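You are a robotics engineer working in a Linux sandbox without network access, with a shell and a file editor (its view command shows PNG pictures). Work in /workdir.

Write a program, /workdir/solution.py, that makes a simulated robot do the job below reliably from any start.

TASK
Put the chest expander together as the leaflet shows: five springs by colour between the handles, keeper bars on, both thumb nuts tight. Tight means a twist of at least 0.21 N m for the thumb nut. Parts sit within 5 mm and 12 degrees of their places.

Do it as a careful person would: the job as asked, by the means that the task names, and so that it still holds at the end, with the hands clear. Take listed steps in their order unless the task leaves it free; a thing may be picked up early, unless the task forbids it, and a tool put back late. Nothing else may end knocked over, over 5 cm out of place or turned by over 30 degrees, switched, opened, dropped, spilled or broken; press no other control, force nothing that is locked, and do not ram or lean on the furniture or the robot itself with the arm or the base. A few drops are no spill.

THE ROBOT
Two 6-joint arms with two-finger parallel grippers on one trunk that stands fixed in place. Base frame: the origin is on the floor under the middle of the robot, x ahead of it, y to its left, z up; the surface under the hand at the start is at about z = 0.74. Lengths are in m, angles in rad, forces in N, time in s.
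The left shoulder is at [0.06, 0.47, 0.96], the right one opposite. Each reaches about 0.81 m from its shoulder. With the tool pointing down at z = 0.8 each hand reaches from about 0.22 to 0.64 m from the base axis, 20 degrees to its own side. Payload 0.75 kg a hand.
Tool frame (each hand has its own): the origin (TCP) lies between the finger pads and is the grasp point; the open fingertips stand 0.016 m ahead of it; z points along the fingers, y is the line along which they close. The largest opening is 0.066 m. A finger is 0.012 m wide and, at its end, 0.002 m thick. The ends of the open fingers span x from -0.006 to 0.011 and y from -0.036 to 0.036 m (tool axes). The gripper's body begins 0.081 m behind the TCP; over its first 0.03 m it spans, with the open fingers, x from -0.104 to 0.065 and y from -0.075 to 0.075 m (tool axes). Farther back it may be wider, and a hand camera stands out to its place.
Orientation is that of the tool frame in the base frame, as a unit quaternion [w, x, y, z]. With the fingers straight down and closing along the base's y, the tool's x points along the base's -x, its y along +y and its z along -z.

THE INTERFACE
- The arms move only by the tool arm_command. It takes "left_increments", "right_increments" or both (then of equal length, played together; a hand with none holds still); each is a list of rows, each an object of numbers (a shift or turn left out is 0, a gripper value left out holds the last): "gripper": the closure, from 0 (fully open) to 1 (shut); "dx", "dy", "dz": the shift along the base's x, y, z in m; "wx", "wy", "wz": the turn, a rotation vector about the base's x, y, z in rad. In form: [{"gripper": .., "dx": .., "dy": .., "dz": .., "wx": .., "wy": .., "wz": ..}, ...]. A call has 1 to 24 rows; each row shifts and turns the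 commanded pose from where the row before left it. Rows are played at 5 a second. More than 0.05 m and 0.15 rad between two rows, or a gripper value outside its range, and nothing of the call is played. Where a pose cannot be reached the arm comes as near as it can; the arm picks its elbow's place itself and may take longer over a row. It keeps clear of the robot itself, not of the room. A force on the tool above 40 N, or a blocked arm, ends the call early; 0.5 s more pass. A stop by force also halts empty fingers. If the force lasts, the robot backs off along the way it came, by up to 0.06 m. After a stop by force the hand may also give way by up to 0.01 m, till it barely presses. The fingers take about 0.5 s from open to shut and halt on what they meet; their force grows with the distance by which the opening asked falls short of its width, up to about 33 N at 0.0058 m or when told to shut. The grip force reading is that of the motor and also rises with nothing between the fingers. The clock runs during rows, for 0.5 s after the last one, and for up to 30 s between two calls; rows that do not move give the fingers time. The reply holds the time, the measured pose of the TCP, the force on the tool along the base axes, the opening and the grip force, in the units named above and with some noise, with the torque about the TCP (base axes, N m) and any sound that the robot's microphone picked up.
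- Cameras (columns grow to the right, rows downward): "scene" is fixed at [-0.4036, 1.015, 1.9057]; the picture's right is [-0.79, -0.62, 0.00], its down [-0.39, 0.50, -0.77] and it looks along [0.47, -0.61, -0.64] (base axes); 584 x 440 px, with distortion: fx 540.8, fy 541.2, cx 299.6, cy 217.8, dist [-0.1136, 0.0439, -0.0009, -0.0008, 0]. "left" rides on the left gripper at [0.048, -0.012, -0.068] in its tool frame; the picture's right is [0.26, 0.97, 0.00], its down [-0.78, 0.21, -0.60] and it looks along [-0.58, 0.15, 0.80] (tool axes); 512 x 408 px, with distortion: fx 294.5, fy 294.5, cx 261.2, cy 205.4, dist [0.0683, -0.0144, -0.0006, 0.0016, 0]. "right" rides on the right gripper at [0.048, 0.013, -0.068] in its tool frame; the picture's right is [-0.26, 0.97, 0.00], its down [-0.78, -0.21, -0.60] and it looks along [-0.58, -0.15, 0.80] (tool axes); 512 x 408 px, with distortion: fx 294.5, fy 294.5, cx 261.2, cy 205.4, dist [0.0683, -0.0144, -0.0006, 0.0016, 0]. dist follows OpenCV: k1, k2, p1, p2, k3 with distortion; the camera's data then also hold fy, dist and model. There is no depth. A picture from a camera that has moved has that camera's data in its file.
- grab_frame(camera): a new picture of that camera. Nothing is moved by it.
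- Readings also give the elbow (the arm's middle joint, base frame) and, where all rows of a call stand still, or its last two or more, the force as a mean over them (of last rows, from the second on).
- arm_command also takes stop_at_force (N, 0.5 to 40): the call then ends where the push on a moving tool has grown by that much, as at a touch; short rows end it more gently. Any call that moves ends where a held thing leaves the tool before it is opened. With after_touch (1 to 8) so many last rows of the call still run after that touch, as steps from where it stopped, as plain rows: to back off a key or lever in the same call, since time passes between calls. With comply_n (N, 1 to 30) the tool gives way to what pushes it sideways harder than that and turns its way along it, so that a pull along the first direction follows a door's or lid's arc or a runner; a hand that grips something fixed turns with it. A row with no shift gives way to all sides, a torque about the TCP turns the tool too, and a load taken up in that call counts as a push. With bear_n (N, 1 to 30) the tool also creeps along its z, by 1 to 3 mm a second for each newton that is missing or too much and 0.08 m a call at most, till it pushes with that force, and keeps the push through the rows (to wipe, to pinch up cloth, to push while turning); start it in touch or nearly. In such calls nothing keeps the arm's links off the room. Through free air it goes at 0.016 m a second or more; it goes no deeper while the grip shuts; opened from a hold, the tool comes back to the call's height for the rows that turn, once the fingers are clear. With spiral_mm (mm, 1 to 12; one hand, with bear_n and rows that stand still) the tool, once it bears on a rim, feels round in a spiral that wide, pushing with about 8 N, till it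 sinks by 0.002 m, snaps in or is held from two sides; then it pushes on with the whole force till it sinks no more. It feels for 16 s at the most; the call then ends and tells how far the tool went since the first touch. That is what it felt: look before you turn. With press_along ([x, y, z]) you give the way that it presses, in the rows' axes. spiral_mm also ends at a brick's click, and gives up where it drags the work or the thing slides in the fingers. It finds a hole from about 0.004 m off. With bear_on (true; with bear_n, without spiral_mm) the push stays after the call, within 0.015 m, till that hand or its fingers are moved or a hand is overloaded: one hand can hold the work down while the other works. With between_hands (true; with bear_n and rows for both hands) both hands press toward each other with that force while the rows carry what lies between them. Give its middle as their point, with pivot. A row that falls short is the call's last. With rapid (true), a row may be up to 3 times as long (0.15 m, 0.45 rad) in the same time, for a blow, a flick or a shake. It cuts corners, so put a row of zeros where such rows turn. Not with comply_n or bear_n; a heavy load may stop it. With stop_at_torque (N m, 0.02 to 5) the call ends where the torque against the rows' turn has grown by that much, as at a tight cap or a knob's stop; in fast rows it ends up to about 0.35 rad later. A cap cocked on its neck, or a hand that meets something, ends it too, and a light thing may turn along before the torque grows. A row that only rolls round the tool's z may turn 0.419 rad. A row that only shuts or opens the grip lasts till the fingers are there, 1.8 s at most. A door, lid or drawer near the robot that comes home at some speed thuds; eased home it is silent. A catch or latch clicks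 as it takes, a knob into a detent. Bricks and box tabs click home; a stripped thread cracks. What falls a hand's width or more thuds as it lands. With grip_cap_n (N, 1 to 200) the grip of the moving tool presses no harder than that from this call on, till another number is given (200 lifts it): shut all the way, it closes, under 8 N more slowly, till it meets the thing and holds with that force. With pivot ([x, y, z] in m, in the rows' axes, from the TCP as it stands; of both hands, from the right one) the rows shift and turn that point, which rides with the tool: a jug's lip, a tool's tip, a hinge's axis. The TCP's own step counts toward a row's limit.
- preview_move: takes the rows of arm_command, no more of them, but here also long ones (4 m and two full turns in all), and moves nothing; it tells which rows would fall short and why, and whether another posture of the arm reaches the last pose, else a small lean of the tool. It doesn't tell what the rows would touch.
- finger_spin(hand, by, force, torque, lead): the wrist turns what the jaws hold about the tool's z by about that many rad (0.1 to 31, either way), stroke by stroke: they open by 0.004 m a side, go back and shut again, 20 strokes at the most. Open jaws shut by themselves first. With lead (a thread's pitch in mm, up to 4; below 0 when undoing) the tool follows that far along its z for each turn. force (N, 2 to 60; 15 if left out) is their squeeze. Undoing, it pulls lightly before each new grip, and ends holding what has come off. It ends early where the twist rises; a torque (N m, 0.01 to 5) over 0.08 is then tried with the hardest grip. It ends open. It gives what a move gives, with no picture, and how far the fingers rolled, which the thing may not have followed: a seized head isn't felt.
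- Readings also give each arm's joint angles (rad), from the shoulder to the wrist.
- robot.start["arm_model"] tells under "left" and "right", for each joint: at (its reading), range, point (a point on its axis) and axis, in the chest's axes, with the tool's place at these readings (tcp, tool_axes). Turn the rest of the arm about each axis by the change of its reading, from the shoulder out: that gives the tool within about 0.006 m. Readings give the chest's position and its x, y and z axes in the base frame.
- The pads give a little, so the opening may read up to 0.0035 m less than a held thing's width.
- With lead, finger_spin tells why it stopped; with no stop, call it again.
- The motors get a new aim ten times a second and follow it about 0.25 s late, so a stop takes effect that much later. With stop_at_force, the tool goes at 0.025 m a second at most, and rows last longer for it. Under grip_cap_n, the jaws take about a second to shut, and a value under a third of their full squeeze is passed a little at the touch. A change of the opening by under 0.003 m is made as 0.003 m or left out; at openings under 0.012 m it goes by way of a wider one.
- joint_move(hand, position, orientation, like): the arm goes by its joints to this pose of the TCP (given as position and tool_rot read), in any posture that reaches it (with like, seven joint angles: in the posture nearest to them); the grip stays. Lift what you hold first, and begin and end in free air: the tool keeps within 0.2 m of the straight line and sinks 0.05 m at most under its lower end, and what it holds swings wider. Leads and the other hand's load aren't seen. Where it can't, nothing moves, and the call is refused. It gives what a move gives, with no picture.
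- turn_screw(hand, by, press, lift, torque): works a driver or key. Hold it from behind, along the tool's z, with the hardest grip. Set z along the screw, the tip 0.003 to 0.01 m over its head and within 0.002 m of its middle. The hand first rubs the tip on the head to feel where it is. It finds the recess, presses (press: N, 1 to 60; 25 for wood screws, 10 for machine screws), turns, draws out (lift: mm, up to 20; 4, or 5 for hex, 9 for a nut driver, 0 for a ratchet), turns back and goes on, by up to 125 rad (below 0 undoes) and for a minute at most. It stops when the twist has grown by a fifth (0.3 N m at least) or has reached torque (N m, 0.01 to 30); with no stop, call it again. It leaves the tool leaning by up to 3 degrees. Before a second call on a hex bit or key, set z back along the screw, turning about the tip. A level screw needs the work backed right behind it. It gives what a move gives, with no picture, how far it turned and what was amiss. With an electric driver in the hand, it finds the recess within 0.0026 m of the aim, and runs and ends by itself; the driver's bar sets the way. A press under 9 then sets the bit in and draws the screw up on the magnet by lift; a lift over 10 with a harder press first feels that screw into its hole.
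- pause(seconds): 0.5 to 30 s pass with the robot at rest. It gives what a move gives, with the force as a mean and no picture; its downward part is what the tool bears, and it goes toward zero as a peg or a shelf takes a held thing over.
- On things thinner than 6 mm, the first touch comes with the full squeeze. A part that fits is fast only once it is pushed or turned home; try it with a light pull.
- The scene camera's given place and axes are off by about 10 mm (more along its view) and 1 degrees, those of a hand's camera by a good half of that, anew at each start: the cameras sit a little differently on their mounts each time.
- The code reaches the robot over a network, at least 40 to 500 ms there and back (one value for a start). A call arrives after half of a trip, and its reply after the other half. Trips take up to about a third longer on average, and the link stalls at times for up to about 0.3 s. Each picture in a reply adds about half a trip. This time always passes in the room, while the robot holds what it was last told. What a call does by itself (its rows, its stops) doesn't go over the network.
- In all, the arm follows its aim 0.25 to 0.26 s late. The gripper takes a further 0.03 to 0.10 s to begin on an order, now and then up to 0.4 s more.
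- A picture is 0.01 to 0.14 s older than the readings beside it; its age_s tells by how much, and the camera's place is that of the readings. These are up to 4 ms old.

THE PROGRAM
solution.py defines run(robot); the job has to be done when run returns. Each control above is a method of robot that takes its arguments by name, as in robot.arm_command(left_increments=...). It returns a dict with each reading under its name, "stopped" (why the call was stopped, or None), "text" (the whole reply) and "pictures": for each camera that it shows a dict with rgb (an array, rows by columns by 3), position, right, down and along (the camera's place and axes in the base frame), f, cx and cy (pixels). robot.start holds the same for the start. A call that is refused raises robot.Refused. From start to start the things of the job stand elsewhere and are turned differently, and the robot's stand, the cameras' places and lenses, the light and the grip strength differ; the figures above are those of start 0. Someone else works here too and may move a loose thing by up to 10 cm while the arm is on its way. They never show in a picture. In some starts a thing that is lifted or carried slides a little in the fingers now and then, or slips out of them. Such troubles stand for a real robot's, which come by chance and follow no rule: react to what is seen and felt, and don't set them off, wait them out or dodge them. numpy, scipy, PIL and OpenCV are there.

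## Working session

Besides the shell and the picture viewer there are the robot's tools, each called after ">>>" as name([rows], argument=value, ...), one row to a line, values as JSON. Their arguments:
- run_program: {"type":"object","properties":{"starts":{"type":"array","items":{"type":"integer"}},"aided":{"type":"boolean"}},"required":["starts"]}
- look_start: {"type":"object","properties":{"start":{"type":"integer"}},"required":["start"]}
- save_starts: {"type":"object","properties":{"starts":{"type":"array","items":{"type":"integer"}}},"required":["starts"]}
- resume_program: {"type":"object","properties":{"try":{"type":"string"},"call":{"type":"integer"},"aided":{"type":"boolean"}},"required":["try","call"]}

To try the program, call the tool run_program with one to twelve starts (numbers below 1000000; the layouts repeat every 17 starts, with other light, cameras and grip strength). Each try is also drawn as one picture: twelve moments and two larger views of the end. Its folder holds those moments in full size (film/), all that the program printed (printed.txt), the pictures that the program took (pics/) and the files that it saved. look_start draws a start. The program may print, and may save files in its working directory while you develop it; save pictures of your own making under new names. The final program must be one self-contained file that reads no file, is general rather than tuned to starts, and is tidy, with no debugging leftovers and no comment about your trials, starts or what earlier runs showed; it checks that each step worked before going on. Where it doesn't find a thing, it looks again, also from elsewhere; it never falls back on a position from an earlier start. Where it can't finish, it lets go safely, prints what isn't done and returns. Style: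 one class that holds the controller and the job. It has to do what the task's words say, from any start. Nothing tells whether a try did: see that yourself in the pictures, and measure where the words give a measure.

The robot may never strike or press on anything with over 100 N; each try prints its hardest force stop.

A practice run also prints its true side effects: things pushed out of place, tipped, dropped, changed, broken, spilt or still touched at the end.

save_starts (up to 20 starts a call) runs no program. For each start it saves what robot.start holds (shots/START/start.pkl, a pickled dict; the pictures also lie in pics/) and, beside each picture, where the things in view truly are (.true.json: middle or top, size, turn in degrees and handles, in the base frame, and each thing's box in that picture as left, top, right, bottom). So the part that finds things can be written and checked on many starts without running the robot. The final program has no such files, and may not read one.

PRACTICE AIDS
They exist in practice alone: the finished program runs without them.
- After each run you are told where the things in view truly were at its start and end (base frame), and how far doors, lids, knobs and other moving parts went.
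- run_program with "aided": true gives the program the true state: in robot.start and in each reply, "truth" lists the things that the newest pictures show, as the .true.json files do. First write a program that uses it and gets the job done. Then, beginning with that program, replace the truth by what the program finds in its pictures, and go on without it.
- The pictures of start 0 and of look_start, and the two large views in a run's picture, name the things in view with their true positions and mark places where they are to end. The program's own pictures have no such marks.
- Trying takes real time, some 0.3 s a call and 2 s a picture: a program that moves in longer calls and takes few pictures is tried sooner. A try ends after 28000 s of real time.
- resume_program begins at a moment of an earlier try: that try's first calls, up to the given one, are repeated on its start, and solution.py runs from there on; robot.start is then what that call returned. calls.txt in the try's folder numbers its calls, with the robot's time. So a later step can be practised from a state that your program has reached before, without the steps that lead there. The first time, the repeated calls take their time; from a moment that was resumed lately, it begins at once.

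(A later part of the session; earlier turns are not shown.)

View /workdir/tmp/a.png

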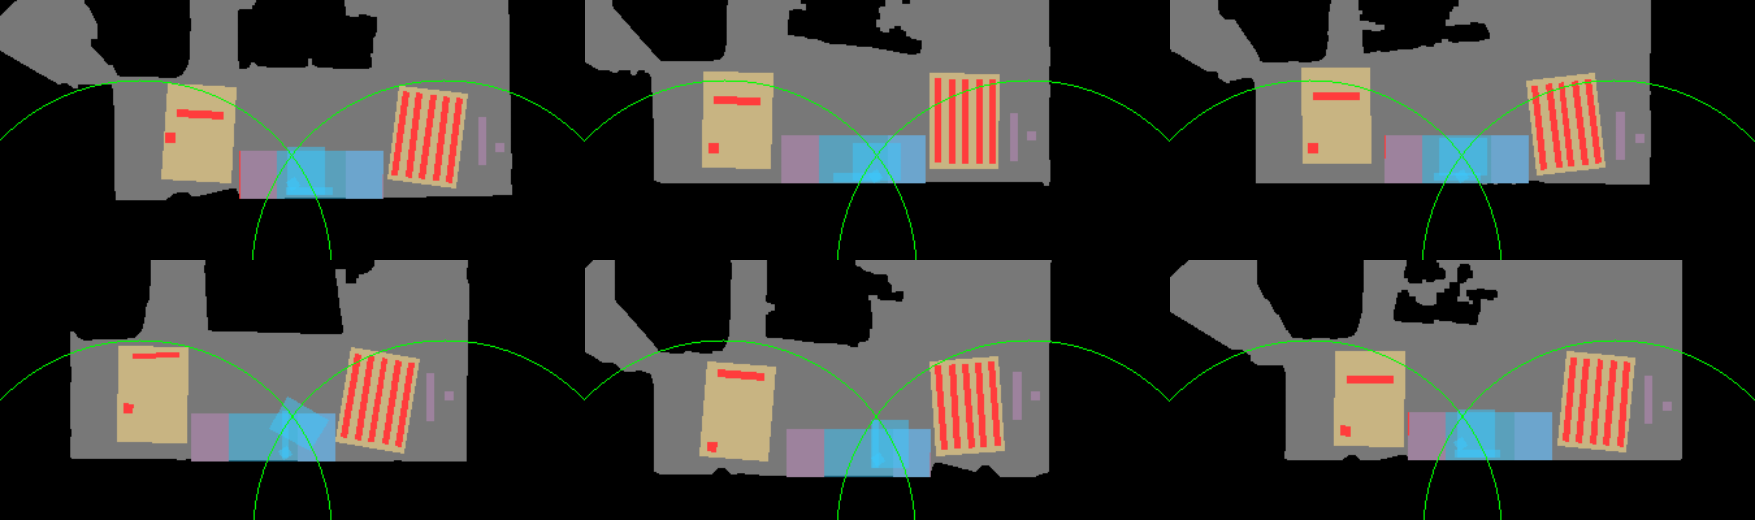

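```bash
cd /workdir && ls && cat build.py && wc -l src/* && cat src/a_geom.py
```

```text
ba.py
ba_init.py
ba_show.py
build.py
core.py
dbg.py
dev.py
devlib.py
ffit.py
ffit2.py
kerr.py
kerr2.py
kin.py
mont.py
pics
plot.py
runs
shots
solution.py
src
start0
t2.py
t3.py
t4.py
t_survey.py
tmp
vis0.py
import sys
def build(files,out):
    open(out,'w').write(''.join(open('src/'+f).read() for f in files))
if __name__=='__main__':
    import glob,os
    core=sorted(os.path.basename(f) for f in glob.glob('src/[a-e]_*.py'))
    build(core,'core.py'); build(core+['z_dev.py'],'dev.py')
    if len(sys.argv)>1: build(core+sys.argv[1:],'solution.py')
  455 src/a_geom.py
  304 src/b_filter.py
  129 src/c_motion.py
   79 src/d_survey.py
  218 src/e_handle.py
   11 src/x1.py
   66 src/z_dev.py
 1262 total
"""Assembles the chest expander: two handles, five springs, two keeper bars, two thumb nuts.

The hand cameras fit edge models of the parts. One Kalman filter holds the poses of all parts
together with the errors of both arms, so every picture also calibrates the arm that took it.
Lengths are in metres and angles in radians; the part drawings are in millimetres.
"""
import itertools
from types import SimpleNamespace

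import cv2
import numpy as np
from scipy.spatial import ConvexHull
from scipy.spatial.transform import Rotation

TABLE = 0.74                        # height of the table top
BOARD = 0.008                       # thickness of the two boards
JOINTS = [0, 1, 3, 4, 5, 6]         # the readings that belong to real joints
SENSES = 8                          # edge directions that are told apart
# hue and its spread in degrees, least and greatest saturation
HUES = {"orange": (27, 7, 0.45, 1.1), "yellow": (45, 9, 0.45, 1.1), "blue": (218, 18, 0.4, 1.1),
        "red": (2, 11, 0.45, 1.1), "beige": (40, 20, 0.1, 0.45)}
TINTS = list(HUES) + ["dark", "light"]
TIP = np.array([0.004, 0, 0.016])   # the middle between the fingertips in the tool frame
MAP_CORNER, MAP_SIZE, MAP_PITCH = np.array([0.1, -0.9]), (200, 450), 0.004     # the map of the table


# ---------------------------------------------------------------------------------- geometry

def turn(vector):
    return Rotation.from_rotvec(vector).as_matrix()


def frame(position=(0, 0, 0), rotation=(0, 0, 0)):
    """A 4 x 4 pose from a position and a rotation vector or matrix."""
    pose = np.eye(4)
    pose[:3, :3] = rotation if np.ndim(rotation) == 2 else turn(np.array(rotation, float))
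    pose[:3, 3] = position
    return pose


def flat(x, y, z, yaw=0.0):
    return frame((x, y, z), (0, 0, yaw))


def inverse(pose):
    return frame(-pose[:3, :3].T @ pose[:3, 3], pose[:3, :3].T)


def carry(pose, points):
    return np.asarray(points) @ pose[:3, :3].T + pose[:3, 3]


def step(six):
    return frame(six[:3], six[3:])


def twist(pose):
    return np.r_[pose[:3, 3], Rotation.from_matrix(pose[:3, :3]).as_rotvec()]


def adjoint(pose):
    """Carries a small twist (shift, turn) out of the given frame."""
    rotation = pose[:3, :3]
    return np.block([[rotation, np.cross(pose[:3, 3], rotation.T).T], [np.zeros((3, 3)), rotation]])


def yaw_of(pose):
    return np.arctan2(pose[1, 0], pose[0, 0])


def wrap(angle, period=2 * np.pi):
    return (angle + period / 2) % period - period / 2


def spread(*sigmas):
    return np.diag(np.square(sigmas))


# ------------------------------------------------------------------------------- part models

def box(xs, ys, zs, bevel=0.0):
    ranges = np.array([xs, ys, zs], float)
    inner = ranges + [bevel, -bevel]
    return np.array([corner for k in range(3) for corner in itertools.product(
        *[ranges[i] if i == k else inner[i] for i in range(3)])])


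def lathe(axis, centre, profile, sides=24):
    """Rings about a coordinate axis, given as (place along it, radius)."""
    angle = np.arange(sides) * 2 * np.pi / sides
    rings = [np.c_[np.full(sides, at), radius * np.cos(angle), radius * np.sin(angle)] for at, radius in profile]
    return np.roll(np.vstack(rings), axis, axis=1) + centre


def shape(solids, rims=(), tints=(), length=None, spacing=1.5, crease=60):
    """Samples the edges of convex solids and the rims of holes; tints are coloured spots on top."""
    edges, planes, up = [], [], np.array([0, 0, 1.0])
    for corners in solids:
        corners = np.unique(corners, axis=0) * 1e-3
        hull = ConvexHull(corners)
        normals = hull.equations[:, :3]
        planes.append(np.unique(hull.equations.round(6), axis=0))
        for i, k in np.argwhere(hull.neighbors > np.arange(len(normals))[:, None]):
            first, second = normals[i], normals[hull.neighbors[i, k]]
            if first @ second < 0.9998:
                edges.append((*corners[np.delete(hull.simplices[i], k)], first, second, first + second,
                              first @ second < np.cos(np.radians(crease))))
    for ring in rims:
        ring = ring * 1e-3
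        edges += [(a, b, up, up, ring.mean(0) - a, True) for a, b in zip(ring, np.roll(ring, 1, axis=0))]
    samples = []
    for a, b, *rest in edges:
        count = max(1, round(np.linalg.norm(b - a) * 1e3 / spacing))
        samples += [(a + (b - a) * (k + 0.5) / count, (b - a) / count, *rest) for k in range(count)]
    points, runs, first, second, outward, sharp = map(np.array, zip(*samples))
    weights = np.ones(len(points))
    if length is not None:
        weights[np.abs(runs[:, length]) < 0.95 * np.linalg.norm(runs, axis=1)] = 2.5
    spots = [(*spot, TINTS.index(tint)) for tint, places in tints for spot in places]
    spots = np.array(spots, float).reshape(-1, 4)
    return SimpleNamespace(points=points, runs=runs, first=first, second=second, outward=outward, sharp=sharp,
                           weights=weights, planes=planes, spots=spots[:, :3] * 1e-3, tints=spots[:, 3].astype(int),
                           low=points.min(0), high=points.max(0))


def handle_shape():
    """Origin under the stud, x toward the springs, y along the bar."""
    solids = [box((-11.6, 11.6), (-71.7, 71.7), (0, 10), 0.8),
              lathe(1, (-85.15, 0, 13.25), [(-60.9, 10.5), (-35, 12.55), (0, 12.87), (35, 12.55), (60.9, 10.5)]),
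              lathe(2, (0, 0, 0), [(10, 2.9), (32, 2.9), (33, 2.1)], 16)]
    solids += [lathe(2, (0, y, 0), [(10, 2.6), (20.3, 2.6), (21.8, 1.7)], 16) for y in (-56, -28, 28, 56)]
    for side in (1, -1):
        solids.append(lathe(1, (-85.15, 0, 13.25), [(side * 60.9, 12.73), (side * 71, 12.73)]))
        solids.append(np.array([(x, side * y, z) for y in (61.4, 70.6)
                                for x, z in ((-10.6, 0.5), (-10.6, 9.67), (-77, 22.35), (-77, 1))]))
    dark = [(-7, y, 10.1) for y in range(-60, 61, 20)] + [(x, y, 9 - x / 5) for x in (-30, -60) for y in (-66, 66)]
    return shape(solids, tints=[("orange", [(-85, y, 26.2) for y in range(-50, 51, 10)]), ("dark", dark)])


def spring_shape(colour):
    """Origin in the middle, x along the spring, the eyes level."""
    solids, rims = [lathe(0, (0, 0, 0), [(-35, 7.5), (35, 7.5)])], []
    for end in (1, -1):
        solids += [lathe(0, (0, 0, 0), [(end * 35, 6.43), (end * 96.35, 6.43), (end * 103.4, 2.6)]),
                   lathe(2, (end * 120, 0, 0), [(-0.45, 8.1), (0.45, 8.1)]),
                   box(sorted((end * 103.4, end * 112.6)), (-3.1, 3.1), (-0.45, 0.45))]
        rims.append(lathe(2, (end * 120, 0, 0), [(0.45, 3.98)], 16))
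    model = shape(solids, rims, [(colour, [(x, 0, 7.5) for x in range(-30, 31, 6)])], length=0)
    x, y, z = np.abs(model.points.T) * 1e3
    model.weights[(x > 35.1) & (x < 103.5)] = 0.15                          # the ribbed coils have no clear outline
    model.weights[(x > 103.5) & (model.points[:, 2] < 1e-4)] = 0            # the eyes are thin: one face will do
    model.weights[(x > 103.3) & (x < 113) & (y < 3)] = 0                    # no seams where the solids meet
    model.weights[(x > 34.9) & (x < 35.1) & (np.hypot(y, z) < 7)] = 0
    return model


def keeper_shape():
    """Origin under the middle hole, y along the bar."""
    holes = [lathe(2, (0, y, 0), [(9, 3.32)], 16) for y in range(-56, 57, 28)]
    light = [(x, y, 9) for x in (-5, 5) for y in range(-42, 43, 28)]
    return shape([box((-10, 10), (-70, 70), (0, 9))], holes, [("light", light)], length=1)


def nut_shape():
    """Origin under the collar."""
    return shape([lathe(2, (0, 0, 0), [(4.8, 13.64), (14.8, 13.64)], 36)], [lathe(2, (0, 0, 0), [(14.8, 2.96)], 16)],
                 [("yellow", lathe(2, (0, 0, 0), [(14.8, 9)], 8))])


def board_shape(tint, rails):
    """Origin under the middle, x along the long side."""
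    bare = [(x, y, 8) for x in (-80, -40, 0, 40, 80) for y in (-63, -21, 21, 63)]
    if not rails:
        bare = [(x, y, 8) for x in (-138, -70, 0, 70, 138) for y in (-98, 0, 98) if abs(x) > 100 or y]
    solids = [box((-145, 145), (-105, 105), (0, 8))] + [box((x - 6, x + 6), (-99, 99), (7, 18)) for x in rails]
    model = shape(solids, tints=[(tint, bare)], spacing=3)
    model.weights *= np.isin(np.round(model.points[:, 2] * 1e3, 2), (8, 18))        # only the upper edges stand out
    return model


def finger_solids(width):
    """The tapering ends of both fingers in the tool frame."""
    section = [(8.87, 0, 1.7, 16), (-1.12, 0, 1.7, 16), (16.3, 3.83, 18.7, -22), (-28.7, 7.66, 35.7, -60)]
    return [np.array([(x, side * (width * 500 + y), z) for x, *ys, z in section for y in ys]) for side in (1, -1)]


def finger_shape(width):
    """Only the outline that stands out against the background."""
    dark = [(x, side * (width * 500 + y), z) for side in (1, -1) for x, y, z in ((4, 0, 12), (12, 4, 0), (-4, 1, 4))]
    model = shape(finger_solids(width), tints=[("dark", dark)], crease=179)
    x, y, z = model.points.T
    inner = (x < -0.002) & (np.abs(y) < width / 2 + 0.006) & (z > -0.04)
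    model.weights *= (z > -0.016) | inner
    return model


def hand_shape(width):
    """All of a gripper that may hide something."""
    sections = ((-14, 16, 3.5, 19, -19), (-22, 29, 5, 27, -33), (-30, 34, 7, 34, -50), (-40, 34, 9, 42, -80))
    roots = [np.array([(x, side * (width * 500 + y), z) for *xy, z in sections for x in xy[:2] for y in xy[2:]])
             for side in (1, -1)]
    return shape(finger_solids(width) + roots + [box((-104, 65), (-75, 75), (-200, -81))], spacing=50)


def hidden(model, eye, points, grow=-1.5e-4):
    """Which points the model hides from the eye; all in the model's frame."""
    hit = np.zeros(len(points), bool)
    for planes in model.planes:
        room = grow - planes[:, :3] @ eye - planes[:, 3]
        rate = (points - eye) @ planes[:, :3].T
        share = room / np.where(np.abs(rate) < 1e-12, 1e-12, rate)
        hit |= np.where(rate < 0, share, 0).max(1) < np.minimum(np.where(rate >= 0, share, 1).min(1), 1)
    return hit


def outline(model, eye):
    """The samples on the silhouette and on the creases that face the eye."""
    sight = eye - model.points
    first, second = (model.first * sight).sum(1) > 0, (model.second * sight).sum(1) > 0
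    return np.flatnonzero(((first != second) | (first & model.sharp)) & (model.weights > 0))


# ---------------------------------------------------------------------------------- pictures

def prepare(image, valid):
    """The gradients of a picture and its cues: one map for each edge direction and each tint."""
    smooth = cv2.GaussianBlur(image, (0, 0), 0.7)
    gx, gy = cv2.Scharr(smooth, -1, 1, 0) / 32, cv2.Scharr(smooth, -1, 0, 1) / 32
    xx, xy, yy = (np.einsum("ijk,ijk->ij", a, b) for a, b in ((gx, gx), (gx, gy), (gy, gy)))
    energy = xx + yy + 1e-6
    grain = float(np.sqrt(np.median(energy[valid]))) if valid.any() else 1.0
    strength = energy / (energy + (5 + 2 * grain) ** 2)
    cos, sin = (xx - yy) / energy, 2 * xy / energy
    cues = [strength * np.maximum(cos * float(np.cos(a)) + sin * float(np.sin(a)), 0) ** 2
            for a in np.arange(SENSES) * 2 * np.pi / SENSES]
    hue, saturation, value = cv2.split(cv2.cvtColor(smooth.clip(0, 255) / 255, cv2.COLOR_RGB2HSV))
    for middle, width, least, most in HUES.values():
        band = np.clip(np.minimum(saturation - least, most - saturation) / 0.1 + 0.5, 0, 1)
        cues.append(np.exp(-0.5 * (wrap(hue - middle, 360) / width) ** 2) * band * np.clip(value / 0.1 - 2, 0, 1))
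    cues += [np.clip((0.42 - value) / 0.1, 0, 1), np.clip(np.minimum(value - 0.25, 0.5 - saturation) / 0.1, 0, 1)]
    return SimpleNamespace(image=image, valid=valid, gx=gx, gy=gy, grain=grain, cues=np.array(cues), blurred={})


def blurred_cues(view, sigma):
    """The cues, widened so that a near miss still scores; what is out of sight counts little."""
    if sigma not in view.blurred:
        maps = np.array([cv2.GaussianBlur(cue, (0, 0), sigma) for cue in view.cues * view.valid])
        maps[:SENSES] = np.minimum(maps[:SENSES] * max(1.0, 0.7 * sigma), 1)
        maps[:, ~view.valid] = 0.25
        view.blurred[sigma] = maps
    return view.blurred[sigma]


def project(view, points):
    return points[..., :2] / np.maximum(points[..., 2:], 1e-3) * view.lens[0, 0] + view.lens[:2, 2]


def pixels(view, points):
    """Rows and columns of points in the camera's frame, kept within the picture."""
    places = np.rint(project(view, points)).astype(int).clip(0, np.array(view.valid.shape[::-1]) - 1)
    return places[..., 1], places[..., 0]


def image_edges(view, model, pose, chosen):
    """Camera points, pixel places, pixel normals and pixel lengths of the chosen samples."""
    points = carry(pose, model.points[chosen])
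    places = project(view, points)
    runs = project(view, points + model.runs[chosen] @ pose[:3, :3].T) - places
    lengths = np.linalg.norm(runs, axis=1) + 1e-9
    return points, places, np.c_[-runs[:, 1], runs[:, 0]] / lengths[:, None], lengths


def sense_of(normals):
    return np.rint(np.arctan2(normals[:, 1], normals[:, 0]) / np.pi * SENSES).astype(int) % SENSES


def edge_rates(view, pose, points, normals):
    """Pixels that each edge moves along its normal for a small twist of the model."""
    depth = points[:, 2]
    rates = np.c_[normals, -(normals * points[:, :2]).sum(1) / depth] * (view.lens[0, 0] / depth)[:, None]
    rates = rates @ pose[:3, :3]
    return np.c_[rates, np.cross(carry(inverse(pose), points), rates)]


def nearest_edges(view, places, normals, reach):
    """Offset and strength of the likeliest edge along each normal."""
    along = np.arange(-reach - 1, reach + 1.01, 0.5)
    grid = (places[:, None] + along[None, :, None] * normals[:, None]).astype(np.float32)
    gx, gy = (cv2.remap(g, grid[..., 0], grid[..., 1], cv2.INTER_CUBIC) for g in (view.gx, view.gy))
    nx, ny = normals.T[:, :, None, None]
    across, aside = np.linalg.norm(gx * nx + gy * ny, axis=2), np.linalg.norm(gy * nx - gx * ny, axis=2)
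    before, here, after = across[:, :-2], across[:, 1:-1], across[:, 2:]
    peak = (here >= before) & (here > after) & (here > 1.5 * aside[:, 1:-1]) & (here > 1 + 1.5 * view.grain)
    offsets = along[1:-1] + 0.25 * (before - after) / np.minimum(before - 2 * here + after, -1e-6)
    strengths = peak * here / (here + 8)
    best = (strengths * np.exp(-0.5 * np.minimum(offsets / (0.6 * reach), 30) ** 2)).argmax(1)
    rows = np.arange(len(places))
    return np.where(peak[rows, best], offsets[rows, best], 0), strengths[rows, best]


def search(view, model, pose, doubt, chosen, spots, random):
    """The pose near the expected one that best matches the cues, by sampling ever more narrowly."""
    points, _, normals, lengths = image_edges(view, model, pose, chosen)
    rates = edge_rates(view, pose, points, normals)
    blur = np.sqrt(np.mean(((rates @ doubt) * rates).sum(1)))
    if blur < 0.8:
        return pose
    share = lengths * model.weights[chosen]
    picked = np.searchsorted(np.cumsum(share) / share.sum(), (np.arange(120) + 0.5) / 120)
    probes = np.vstack([model.points[chosen[picked]], model.spots[spots]]).astype(np.float32)
    layers = np.r_[sense_of(normals[picked]), SENSES + model.tints[spots]]
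    weights = np.r_[np.full(120, 1 / 120), np.full(len(spots), 0.4 / max(len(model.spots), 1))]
    values, axes = np.linalg.eigh(doubt)
    root = axes * np.sqrt(values.clip(0))
    count = int(np.clip(150 * blur, 300, 2500))
    best, scale = np.zeros((1, 6)), 1.2
    while blur * scale > 0.6:
        tries = np.vstack([best, best[random.integers(len(best), size=count)] + scale * random.normal(size=(count, 6))])
        moves = tries @ root.T
        rotations = (pose[:3, :3] @ turn(moves[:, 3:])).astype(np.float32)
        moved = probes @ rotations.transpose(0, 2, 1) + carry(pose, moves[:, :3]).astype(np.float32)[:, None]
        cues = blurred_cues(view, 1 if blur * scale < 4 else 2.5 if blur * scale < 12 else 5)
        scores = cues[(layers, *pixels(view, moved))] @ weights - 0.004 * np.square(tries).sum(1)
        best, scale = tries[np.argsort(-scores)[:max(6, count // 40)]], scale * 0.6
    return pose @ step(root @ best[0])


def refine(view, model, pose, expected, doubt, chosen):
    """Fits the samples to the nearest edges. Gives the pose, what the picture tells of it, and the support."""
    prior = np.zeros((7, 7))
    prior[:6, :6], prior[6, 6] = np.linalg.inv(doubt + 1e-12 * np.eye(6)), 1 / 0.3 ** 2
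    swell = 0.0
    for reach in (4, 3, 3, 2, 2, 1.5, 1.5):
        points, places, normals, lengths = image_edges(view, model, pose, chosen)
        rates = edge_rates(view, pose, points, normals)
        rates = np.c_[rates, np.sign((rates[:, :3] * model.outward[chosen]).sum(1))]
        offsets, strengths = nearest_edges(view, places + swell * rates[:, 6:] * normals, normals, reach)
        weights = strengths * np.minimum(lengths / 3, 1) * np.minimum(model.weights[chosen], 1)
        weights /= (1 + (offsets / (0.5 * reach)) ** 2) ** 2 * 0.5 ** 2
        info, pull = rates.T @ (rates * weights[:, None]), rates.T @ (weights * offsets)
        change = np.linalg.solve(info + prior, pull + prior @ np.r_[twist(inverse(pose) @ expected), -swell])
        pose, swell, pull = pose @ step(change[:6]), swell + change[6], pull - info @ change
    # All outlines may look a little too wide or too narrow; that freedom is taken out of the result.
    link = info[:6, 6] / (info[6, 6] + prior[6, 6])
    pull = pull[:6] - link * (pull[6] - prior[6, 6] * swell)
    info = info[:6, :6] - np.outer(link, info[6, :6])
    middle = np.average(points, axis=0, weights=lengths)
    lever = adjoint(frame(carry(inverse(pose), middle)))
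    floor = lever @ spread(*[1e-4 + 5e-4 * middle[2]] * 3, *[0.002] * 3) @ lever.T
    soften = np.linalg.inv(np.eye(6) + info @ floor)
    near = np.maximum(1.0, 3.5e-4 * view.lens[0, 0] / points[:, 2])
    matched = (strengths > 0) & (np.abs(offsets) < near)
    return SimpleNamespace(pose=pose, info=soften @ info, pull=soften @ pull, size=lengths.sum(),
                           support=np.average(matched, weights=lengths * model.weights[chosen]))


def from_above(view, camera, height, corner, size, pitch):
    """The picture as a map of a level plane: columns along x and rows along y from the corner."""
    plane = inverse(camera) @ np.array([[pitch, 0, corner[0]], [0, pitch, corner[1]], [0, 0, height], [0, 0, 1]])
    warp = dict(M=view.lens @ plane[:3], dsize=size, flags=cv2.INTER_LINEAR | cv2.WARP_INVERSE_MAP)
    ahead = np.add.outer(np.arange(size[1]) * plane[2, 1], np.arange(size[0]) * plane[2, 0]) + plane[2, 2] > 0.02
    return cv2.warpPerspective(view.image, borderMode=cv2.BORDER_REPLICATE, **warp), \
        (cv2.warpPerspective(view.valid.astype(np.float32), **warp) > 0.99) & ahead


def match(cues, model, period, pitch):
    """Best score and heading of the model's top view at every place of a map of cues."""
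    chosen = outline(model, np.array([1e-3, 1e-3, 10.0]))
    chosen = chosen[~hidden(model, np.array([1e-3, 1e-3, 10.0]), model.points[chosen])]
    share = np.linalg.norm(model.runs[chosen, :2], axis=1) * model.weights[chosen]
    chosen = chosen[np.searchsorted(np.cumsum(share) / share.sum(), (np.arange(60) + 0.5) / 60)]
    probes = np.vstack([model.points[chosen], model.spots])
    weights = np.r_[np.full(60, 1 / 60), np.full(len(model.spots), 0.6 / len(model.spots))].astype(np.float32)
    pad = int(np.linalg.norm(probes, axis=1).max() / pitch) + 2
    rows, columns = cues.shape[1:]
    padded = np.pad(cues, ((0, 0), (pad, pad), (pad, pad)), constant_values=0.25)
    best, heading = np.zeros((2, rows, columns), np.float32)
    for yaw in np.arange(0, max(period, 0.01), np.radians(4)):
        rotation = turn((0, 0, yaw))
        runs = model.runs[chosen] @ rotation.T
        layers = np.r_[sense_of(np.c_[-runs[:, 1], runs[:, 0]]), SENSES + model.tints]
        total = np.zeros((rows, columns), np.float32)
        for layer, weight, (x, y, _) in zip(layers, weights, np.rint(probes @ rotation.T / pitch).astype(int) + pad):
            total += weight * padded[layer, y:y + rows, x:x + columns]
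        heading[total > best] = yaw
        best = np.maximum(best, total)
    return best, heading


# -------------------------------------------------------------------------------- kinematics

def chain(arm, joints):
    """The tool's pose at these joint angles, and the twist that each joint gives it."""
    pose, pivots, axes = np.eye(4), [], []
    for point, axis, rotation in zip(arm.points, arm.axes, turn(arm.axes * (joints - arm.zero)[:, None])):
        pivots.append(carry(pose, point))
        axes.append(pose[:3, :3] @ axis)
        pose = pose @ frame(point - rotation @ point, rotation)
    return pose @ arm.home, np.hstack([np.cross(pivots, axes), axes]).T


def solve(arm, goal, joints):
    """The joint angles near the given ones that put the tool at the goal, or None."""
    for _ in range(40):
        pose, twists = chain(arm, joints)
        gap, rates = twist(inverse(pose) @ goal), adjoint(inverse(pose)) @ twists
        if np.abs(gap).max() < 1e-5:
            return joints
        change = np.linalg.solve(rates.T @ rates + 1e-6 * np.eye(6), rates.T @ gap)
        joints = joints + change * min(1, 0.4 / np.abs(change).max())
        joints[2] = max(joints[2], 0.25)
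    return None


def downward(position, yaw, tilt=0.0, lean=0.0):
    """A tool pose with the fingers down and its x along the heading. They tilt toward its -x and lean sideways."""
    return flat(*position, yaw) @ frame(rotation=(np.pi + lean, 0, 0)) @ frame(rotation=(0, -tilt, 0))


def strain(arm, poses):
    """A quick measure of how hard these tool poses are for an arm, there and somewhat higher; infinite if too hard."""
    wrist = poses[..., :3, 3] - 0.2 * poses[..., :3, 2] - arm.points[1] - arm.shift
    radius = np.hypot(wrist[..., 0], wrist[..., 1])
    stretch = np.hypot(radius, np.maximum(np.abs(wrist[..., 2]), np.abs(wrist[..., 2] + 0.08)))
    roll = np.abs(wrap(np.arctan2(poses[..., 1, 0], poses[..., 0, 0]) - np.arctan2(wrist[..., 1], wrist[..., 0]) + np.pi))
    cost = np.maximum(stretch - 0.56, 0) * 8 + np.maximum(0.3 - radius, 0) * 5 + 0.02 * roll ** 2
    return np.where((stretch < 0.596) & (radius > 0.2) & (roll < 2.75), cost, np.inf)


def holds(places, leans=(0, 0.15, -0.15, 0.28, -0.28)):
    """Tool poses in a part's frame. A place is (middle of the fingertips, heading, width, cost)."""
    found = []
    for (tip, yaw, width, cost), tilt, lean in itertools.product(places, (0, 0.17, 0.32, 0.45, -0.17, -0.32), leans):
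        pose = downward(np.array(tip) * 1e-3 + (0, 0, 0.004 * abs(tilt) + 0.008 * abs(lean)), yaw, tilt, lean) @ frame(-TIP)
        found.append(SimpleNamespace(pose=pose, width=width * 1e-3, tilt=tilt, lean=lean,
                                     cost=cost + abs(tilt) * (1.5 if tilt < 0 else 1) + 4 * abs(lean)))
    return found


def inside(model, points, grow):
    return any(((points @ planes[:, :3].T + planes[:, 3]).max(1) < grow).any() for planes in model.planes)


def raised(pose, height):
    return frame((0, 0, height)) @ pose


class Expander:
    """The controller and the job."""

    PLAY = np.array([1.2, 1.2, 1.5, 2.0, 2.0, 2.5]) * 1e-3     # slack between a motor and its link
    BAND = np.array([5, 13, 9.5, 3, 2, 3]) * 1e-3              # first guess of how far each joint trails its aim
    OPEN = 0.066
    CLEAR = TABLE + 0.11                                        # the TCP's least height on the way
```

```bash
cd /workdir && cat src/b_filter.py
```

```text
    def __init__(self, robot):
        self.robot, self.reply = robot, robot.start
        self.random = np.random.default_rng(0)
        self.doubt = np.zeros((0, 0))
        self.arms = self.left, self.right = self.new_arm("left", 1), self.new_arm("right", -1)
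        handle, keeper, nut, quarter = handle_shape(), keeper_shape(), nut_shape(), np.pi / 2
        handle.holds = holds([((x, y, z), yaw, width, cost) for yaw in (quarter, -quarter) for x, y, z, width, cost in (
            (0, 14, 3, 23.2, 0), (0, -14, 3, 23.2, 0), (-85, 0, 9, 25.6, 0.15))], leans=(0, 0.15, -0.15))
        keeper.holds = holds([((0, -14 * side, 2.5), side * quarter, 20, 0) for side in (1, -1)])
        nut.holds = holds([((0.004 * np.cos(yaw) * 1e3, 0.004 * np.sin(yaw) * 1e3, 6.5), yaw, 27.2, 0)
                           for yaw in np.arange(12) * np.pi / 6], leans=[0])
        self.handles = [self.new_part("handle", handle, 2 * np.pi, 0.004, 0.012) for _ in range(2)]
        self.springs = [self.new_part(colour + " spring", spring_shape(colour), np.pi, 0.018, 0.0)
                        for colour in ("yellow", "blue", "red", "blue", "yellow")]
        for spring in self.springs:
            spring.model.holds = holds([((x, 0, -3.5), yaw, 12.9, 0) for x, yaw in ((90, 0), (-90, np.pi))], leans=[0])
        self.boards = [self.new_part(tint + " board", board_shape(tint, rails), np.pi, 0.0, 0.008)
                       for tint, rails in (("beige", ()), ("dark", (-120, 120)))]
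        self.keepers = [self.new_part("keeper bar", keeper, np.pi, 0.007, 0.008) for _ in range(2)]
        self.nuts = [self.new_part("thumb nut", nut, 0.0, 0.007, 0.013) for _ in range(2)]
        self.parts = self.boards + self.handles + [self.springs[k] for k in (2, 1, 3, 0, 4)] + self.keepers + self.nuts

    # ------------------------------------------------------------------------------ the filter

    def new_state(self, sigmas):
        first = len(self.doubt)
        self.doubt = np.pad(self.doubt, (0, len(sigmas)))
        self.doubt[first:, first:] = spread(*sigmas)
        return slice(first, first + len(sigmas))

    def new_arm(self, name, side):
        start = self.robot.start
        model, picture = start["arm_model"][name], start["pictures"][name]
        chest = frame(start["chest position"], np.transpose(start["chest axes"]))
        axes = np.array(model["axis"])[JOINTS] @ chest[:3, :3].T
        arm = SimpleNamespace(
            name=name, side=side, zero=np.array(model["at"])[JOINTS], limits=np.array(model["range"])[JOINTS],
            points=carry(chest, np.array(model["point"])[JOINTS]), axes=axes / np.linalg.norm(axes, axis=1)[:, None],
            home=chest @ step(twist(frame(model["tcp"], np.transpose(model["tool_axes"])))),
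            joints=np.array(start[name + "_joint angles"])[JOINTS], width=start[name + "_grip_width"],
            offsets=np.zeros(6), play=np.zeros(6), shift=np.zeros(3), bias=np.zeros(6), band=self.BAND, part=None,
            at_offsets=self.new_state([0.04] * 6), at_play=self.new_state(self.PLAY),
            at_shift=self.new_state([0.004] * 3), at_mount=self.new_state([0.005] * 3 + [0.008] * 3))
        arm.aim = arm.joints
        camera = frame(picture["position"], np.transpose([picture[axis] for axis in ("right", "down", "along")]))
        arm.mount = inverse(chain(arm, arm.joints)[0]) @ step(twist(camera))
        arm.lens = np.array([[picture["f"], 0, picture["cx"]], [0, picture["f"], picture["cy"]], [0, 0, 1]])
        true_lens = arm.lens + np.diag([0, picture["fy"] - picture["f"], 0])
        arm.grid = cv2.initUndistortRectifyMap(true_lens, np.array(picture["dist"], float), None, arm.lens,
                                               picture["rgb"].shape[1::-1], cv2.CV_32FC1)
        return arm

    def new_part(self, name, model, period, height, rim):
        """period: the turn after which it looks alike; height: its usual place over the table; rim: of its outline."""
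        return SimpleNamespace(index=len(self.doubt), name=name, model=model, period=period, height=height, rim=rim, pose=None,
                               holder=None, at=self.new_state([0.0] * 6))

    def tool(self, arm):
        """Where the tool truly is."""
        return frame(arm.shift) @ chain(arm, arm.joints + arm.offsets + arm.play)[0]

    def tool_rates(self, arm):
        rates = np.zeros((6, len(self.doubt)))
        twists = adjoint(frame(arm.shift)) @ chain(arm, arm.joints + arm.offsets + arm.play)[1]
        rates[:, arm.at_offsets], rates[:, arm.at_play], rates[:3, arm.at_shift] = twists, twists, np.eye(3)
        return rates

    def camera(self, arm):
        return self.tool(arm) @ arm.mount

    def place(self, part):
        """Where a part is in the room; part.pose is in the tool's frame while a hand holds it."""
        return self.tool(part.holder) @ part.pose if part.holder else part.pose

    def place_rates(self, part):
        rates = self.tool_rates(part.holder) if part.holder else np.zeros((6, len(self.doubt)))
        if part.at:
            rates[:, part.at] = adjoint(self.place(part))
        return rates

    def in_camera(self, arm, part):
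        """The part's pose in an arm's camera, and how that changes with the state."""
        camera, place, rates = self.camera(arm), self.place(part), self.tool_rates(arm)
        rates[:, arm.at_mount] = adjoint(camera)
        return inverse(camera) @ place, adjoint(inverse(place)) @ (self.place_rates(part) - rates)

    def correct(self, change):
        for arm in self.arms:
            arm.offsets, arm.play = arm.offsets + change[arm.at_offsets], arm.play + change[arm.at_play]
            arm.shift, arm.mount = arm.shift + change[arm.at_shift], arm.mount @ step(change[arm.at_mount])
        for part in self.parts:
            if part.pose is not None:
                part.pose = part.pose @ step(change[part.at])

    def fuse(self, expect, measured, info, pull=0.0):
        """Updates the filter with a measured pose; expect() gives the filter's own idea of it, with rates."""
        total = np.zeros(len(self.doubt))
        for _ in range(3):
            expected, rates = expect()
            gain = self.doubt @ rates.T @ np.linalg.inv(np.eye(6) + info @ rates @ self.doubt @ rates.T)
            change = gain @ (info @ (twist(inverse(expected) @ measured) + rates @ total) + pull)
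            self.correct(change - total)
            total = change
        self.doubt = self.doubt - gain @ info @ rates @ self.doubt
        self.doubt = (self.doubt + self.doubt.T) / 2

    def absorb(self, reply):
        """Takes in the readings of a reply. A joint that has moved has a new slack."""
        self.reply = reply
        for arm in self.arms:
            joints = np.array(reply[arm.name + "_joint angles"])[JOINTS]
            travel = np.abs(joints - arm.joints)
            arm.joints, arm.width = joints, reply[arm.name + "_grip_width"]
            kept = np.exp(-travel / 0.03)
            arm.play = arm.play * kept
            self.doubt[arm.at_play] *= kept[:, None]
            self.doubt[:, arm.at_play] *= kept
            self.doubt[arm.at_play, arm.at_play] += np.diag((1 - kept ** 2) * self.PLAY ** 2)
            self.doubt[arm.at_offsets, arm.at_offsets] += np.eye(6) * 0.001 ** 2 * travel.max()
        return reply

    @staticmethod
    def shaken(part, shift, rise):
        """The doubt of a part whose rim may have gone so far sideways and so far up or down."""
        x, y, _ = (part.model.high - part.model.low) / 2
        return spread(shift, shift, rise, min(rise / y, 0.4), min(rise / x, 0.4), min(shift / max(x, y), 0.4))

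    def shake(self, parts, shift, rise=0.0):
        for part in parts:
            self.doubt[part.at, part.at] += self.shaken(part, shift, rise)

    def forget(self, part, pose, doubt=0.0):
        """Gives a part a new pose that owes nothing to what was known of it."""
        self.doubt[part.at], self.doubt[:, part.at] = 0, 0
        self.doubt[part.at, part.at], part.pose, part.holder = doubt, pose, None

    def hand_over(self, part, holder):
        """From now on the part moves with the holder's tool, or with nothing."""
        place, rates = self.place(part), self.place_rates(part)
        part.holder, part.pose = holder, inverse(self.tool(holder)) @ place if holder else place
        change = np.eye(len(self.doubt))
        change[part.at] = adjoint(inverse(place)) @ (rates - (self.tool_rates(holder) if holder else 0))
        self.doubt = change @ self.doubt @ change.T

    # ---------------------------------------------------------------------------------- seeing

    def develop(self, arm, picture):
        """Undistorts a picture, finds the fingers in it and masks them."""
        image = cv2.remap(picture["rgb"].astype(np.float32), *arm.grid, cv2.INTER_CUBIC, None, cv2.BORDER_REPLICATE)
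        (xs, ys), (rows, columns) = arm.grid, image.shape[:2]
        valid = (xs > 3) & (xs < columns - 4) & (ys > 2) & (ys < rows - 3)
        valid[[0, -1]], valid[:, [0, -1]] = False, False
        view = prepare(image, valid)
        view.arm, view.lens, view.fits, view.things = arm, arm.lens, {}, []
        if arm.width > 0.06 and np.trace(self.doubt[arm.at_mount, arm.at_mount][:3, :3]) > 0.0005 ** 2:
            fingers = SimpleNamespace(name="fingers", model=finger_shape(arm.width), pose=np.eye(4), holder=arm, at=None)
            view.things = [(fingers.model, inverse(arm.mount))]
            fit = self.fit(view, fingers, 0.0)
            if fit and fit.support > 0.7:
                self.fuse(lambda: self.in_camera(arm, fingers), fit.pose, fit.info, fit.pull)
        xs, ys = np.meshgrid(np.arange(1.5, columns, 4), np.arange(1.5, rows, 4))
        rays = np.c_[xs.ravel(), ys.ravel(), np.ones(xs.size)] @ np.linalg.inv(arm.lens).T
        hand = hand_shape(arm.width)
        hand.planes.pop()
        covered = hidden(hand, arm.mount[:3, 3], carry(arm.mount, rays), 8e-4).reshape(xs.shape)
        view.valid = valid & (cv2.resize(covered.astype(np.float32), (columns, rows)) < 0.3)
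        view.blurred = {}
        return view

    def stage(self, view):
        """Lists everything that may hide a part, posed in the camera's frame."""
        other = self.other(view.arm)
        things = [(part.model, self.place(part)) for part in self.parts if part.pose is not None]
        back = inverse(self.camera(view.arm))
        view.things = [(model, back @ pose) for model, pose in things + [(hand_shape(other.width), self.tool(other))]]

    def other(self, arm):
        return self.right if arm is self.left else self.left

    @staticmethod
    def in_sight(view, points, things):
        """Which points of the camera's frame are in the picture and not behind one of the things."""
        clear = (points[:, 2] > 0.02) & view.valid[pixels(view, points)]
        for model, pose in things:
            middle, radius = carry(pose, (model.low + model.high) / 2), np.linalg.norm(model.high - model.low) / 2
            nearest = points * np.clip(points @ middle / np.square(points).sum(1), 0, 1)[:, None]
            near = np.flatnonzero(clear & (np.linalg.norm(nearest - middle, axis=1) < radius + 0.005))
            if len(near):
                back = inverse(pose)
                clear[near] = ~hidden(model, back[:3, 3], carry(back, points[near]))
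        return clear

    def fit(self, view, part, extra, narrow=None):
        """Looks for a part about where it is expected, with some extra doubt. None if too little of it is in sight."""
        model = part.model
        expected, rates = self.in_camera(view.arm, part)
        doubt = rates @ self.doubt @ rates.T + extra
        if narrow is not None:
            doubt = np.linalg.solve(np.eye(6) + doubt @ narrow, doubt)
        others = [(m, p) for m, p in view.things if m is not model or np.abs(p - expected).max() > 1e-6]

        def visible(pose):
            chosen = outline(model, inverse(pose)[:3, 3])
            clear = self.in_sight(view, carry(pose, np.vstack([model.points[chosen], model.spots + (0, 0, 5e-4)])),
                                  others + [(model, pose)])
            chosen, spots = chosen[clear[:len(chosen)]], np.flatnonzero(clear[len(chosen):])
            return (chosen, spots) if image_edges(view, model, pose, chosen)[3].sum() > 50 else None

        samples = visible(expected)
        pose = samples and search(view, model, expected, doubt, *samples, self.random)
        for _ in range(2):
            samples = samples and visible(pose)
            if not samples:
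                return None
            fit = refine(view, model, pose, expected, doubt, samples[0])
            pose = fit.pose
        spots = samples[1]
        cues = view.cues[(SENSES + model.tints[spots], *pixels(view, carry(pose, model.spots[spots])))]
        fit.tint = (cues.sum() + 1) / (len(cues) + 1)
        fit.share = len(samples[0]) / len(outline(model, inverse(pose)[:3, 3]))
        return fit

    def track(self, view, part, wanted):
        """Follows a known part into a picture. A wanted one is sought further off, too."""
        levels = [self.shaken(part, *level) for level in ((0, 0), (0.0015, 0.0003), (0.004, 0.003), (0.015, 0.004))]
        self.stage(view)
        best = None
        for extra in levels[1:] if wanted else levels[1:2]:
            fit = self.fit(view, part, extra)
            if fit and fit.tint > 0.35 and (not best or fit.support > best.support + 0.03):
                best = fit
            if best and best.support > 0.85:
                break
        if not best or best.support < 0.63:
            return False
        expected, rates = self.in_camera(view.arm, part)
        lead = best.info @ twist(inverse(expected) @ best.pose) + best.pull

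        def evidence(level):
            doubt = rates @ self.doubt @ rates.T + levels[level]
            blend = np.eye(6) + doubt @ best.info
            return lead @ np.linalg.solve(blend, doubt @ lead) / 2 - np.linalg.slogdet(blend)[1] / 2 - 3 * level

        best.level = max(range(len(levels)), key=evidence)
        self.doubt[part.at, part.at] += levels[best.level]
        self.fuse(lambda: self.in_camera(view.arm, part), best.pose, best.info, best.pull)
        view.fits[id(part)] = best
        return True

    def detect(self, view, part):
        """Seeks a part of unknown place all over the table in a picture."""
        corner, pitch = np.array([0.15, view.arm.side * 0.28 - 0.5]), 0.0015
        height = TABLE + part.height
        above = prepare(*from_above(view, self.camera(view.arm), height + part.rim, corner, (440, 668), pitch))
        scores, headings = match(blurred_cues(above, 2.5)[:, ::2, ::2], part.model, part.period, 2 * pitch)
        rows, columns = np.nonzero((scores == cv2.dilate(scores, np.ones((9, 9)))) & above.valid[::2, ::2])
        doubt = spread(0.2, 0.2, 0.005, 0.4 if part in self.springs else 0.025, 0.025, 1.0)
        if part in self.boards:
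            doubt = spread(0.2, 0.2, 0.0003, 0.001, 0.001, 1.0)
        found = []
        for k in np.argsort(-scores[rows, columns])[:6]:
            row, column = rows[k], columns[k]
            if scores[row, column] < 0.7:
                break
            pose = flat(*corner + 2 * pitch * np.array([column, row]), height, headings[row, column])
            self.forget(part, pose, doubt)
            self.stage(view)
            sight = carry(inverse(pose), self.camera(view.arm)[:3, 3])
            narrow = spread(0, 0, 0, 0, 0, 1 / 0.06)
            narrow[:3, :3] = (np.eye(3) - np.outer(sight, sight) / (sight @ sight)) / 0.004 ** 2
            fit = self.fit(view, part, 0.0, narrow)
            self.note(view, part, fit, scores[row, column])
            if fit and fit.support > 0.68 and fit.tint > 0.45 and fit.share > 0.5 and not self.taken(view, part, fit):
                found.append((fit.support + scores[row, column], k, pose, fit))
        if not found:
            self.forget(part, None)
            return False
        _, _, pose, fit = max(found)
        self.forget(part, pose, doubt)
        self.fuse(lambda: self.in_camera(view.arm, part), fit.pose, fit.info, fit.pull)
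        view.fits[id(part)] = fit
        return True

    def taken(self, view, part, fit):
        """Whether another known part already lies where this one seems to be."""
        spot = carry(self.camera(view.arm), fit.pose[:3, 3])
        return any(np.linalg.norm((self.place(other)[:3, 3] - spot)[:2]) < 0.015 for other in self.parts
                   if other is not part and other.pose is not None and other.name == part.name)

    def study(self, view, wanted=()):
        """Follows every known part that a picture shows, then seeks the wanted ones of unknown place."""
        eye = self.camera(view.arm)[:3, 3]
        known = [part for part in self.parts if part.pose is not None]
        for part in known:
            if part not in self.boards or eye[2] > TABLE + 0.2:
                self.track(view, part, part in wanted)
        for part in wanted:
            if part not in known:
                self.detect(view, part)
        return all(id(part) in view.fits for part in wanted)

    def note(self, *args):
        pass
```

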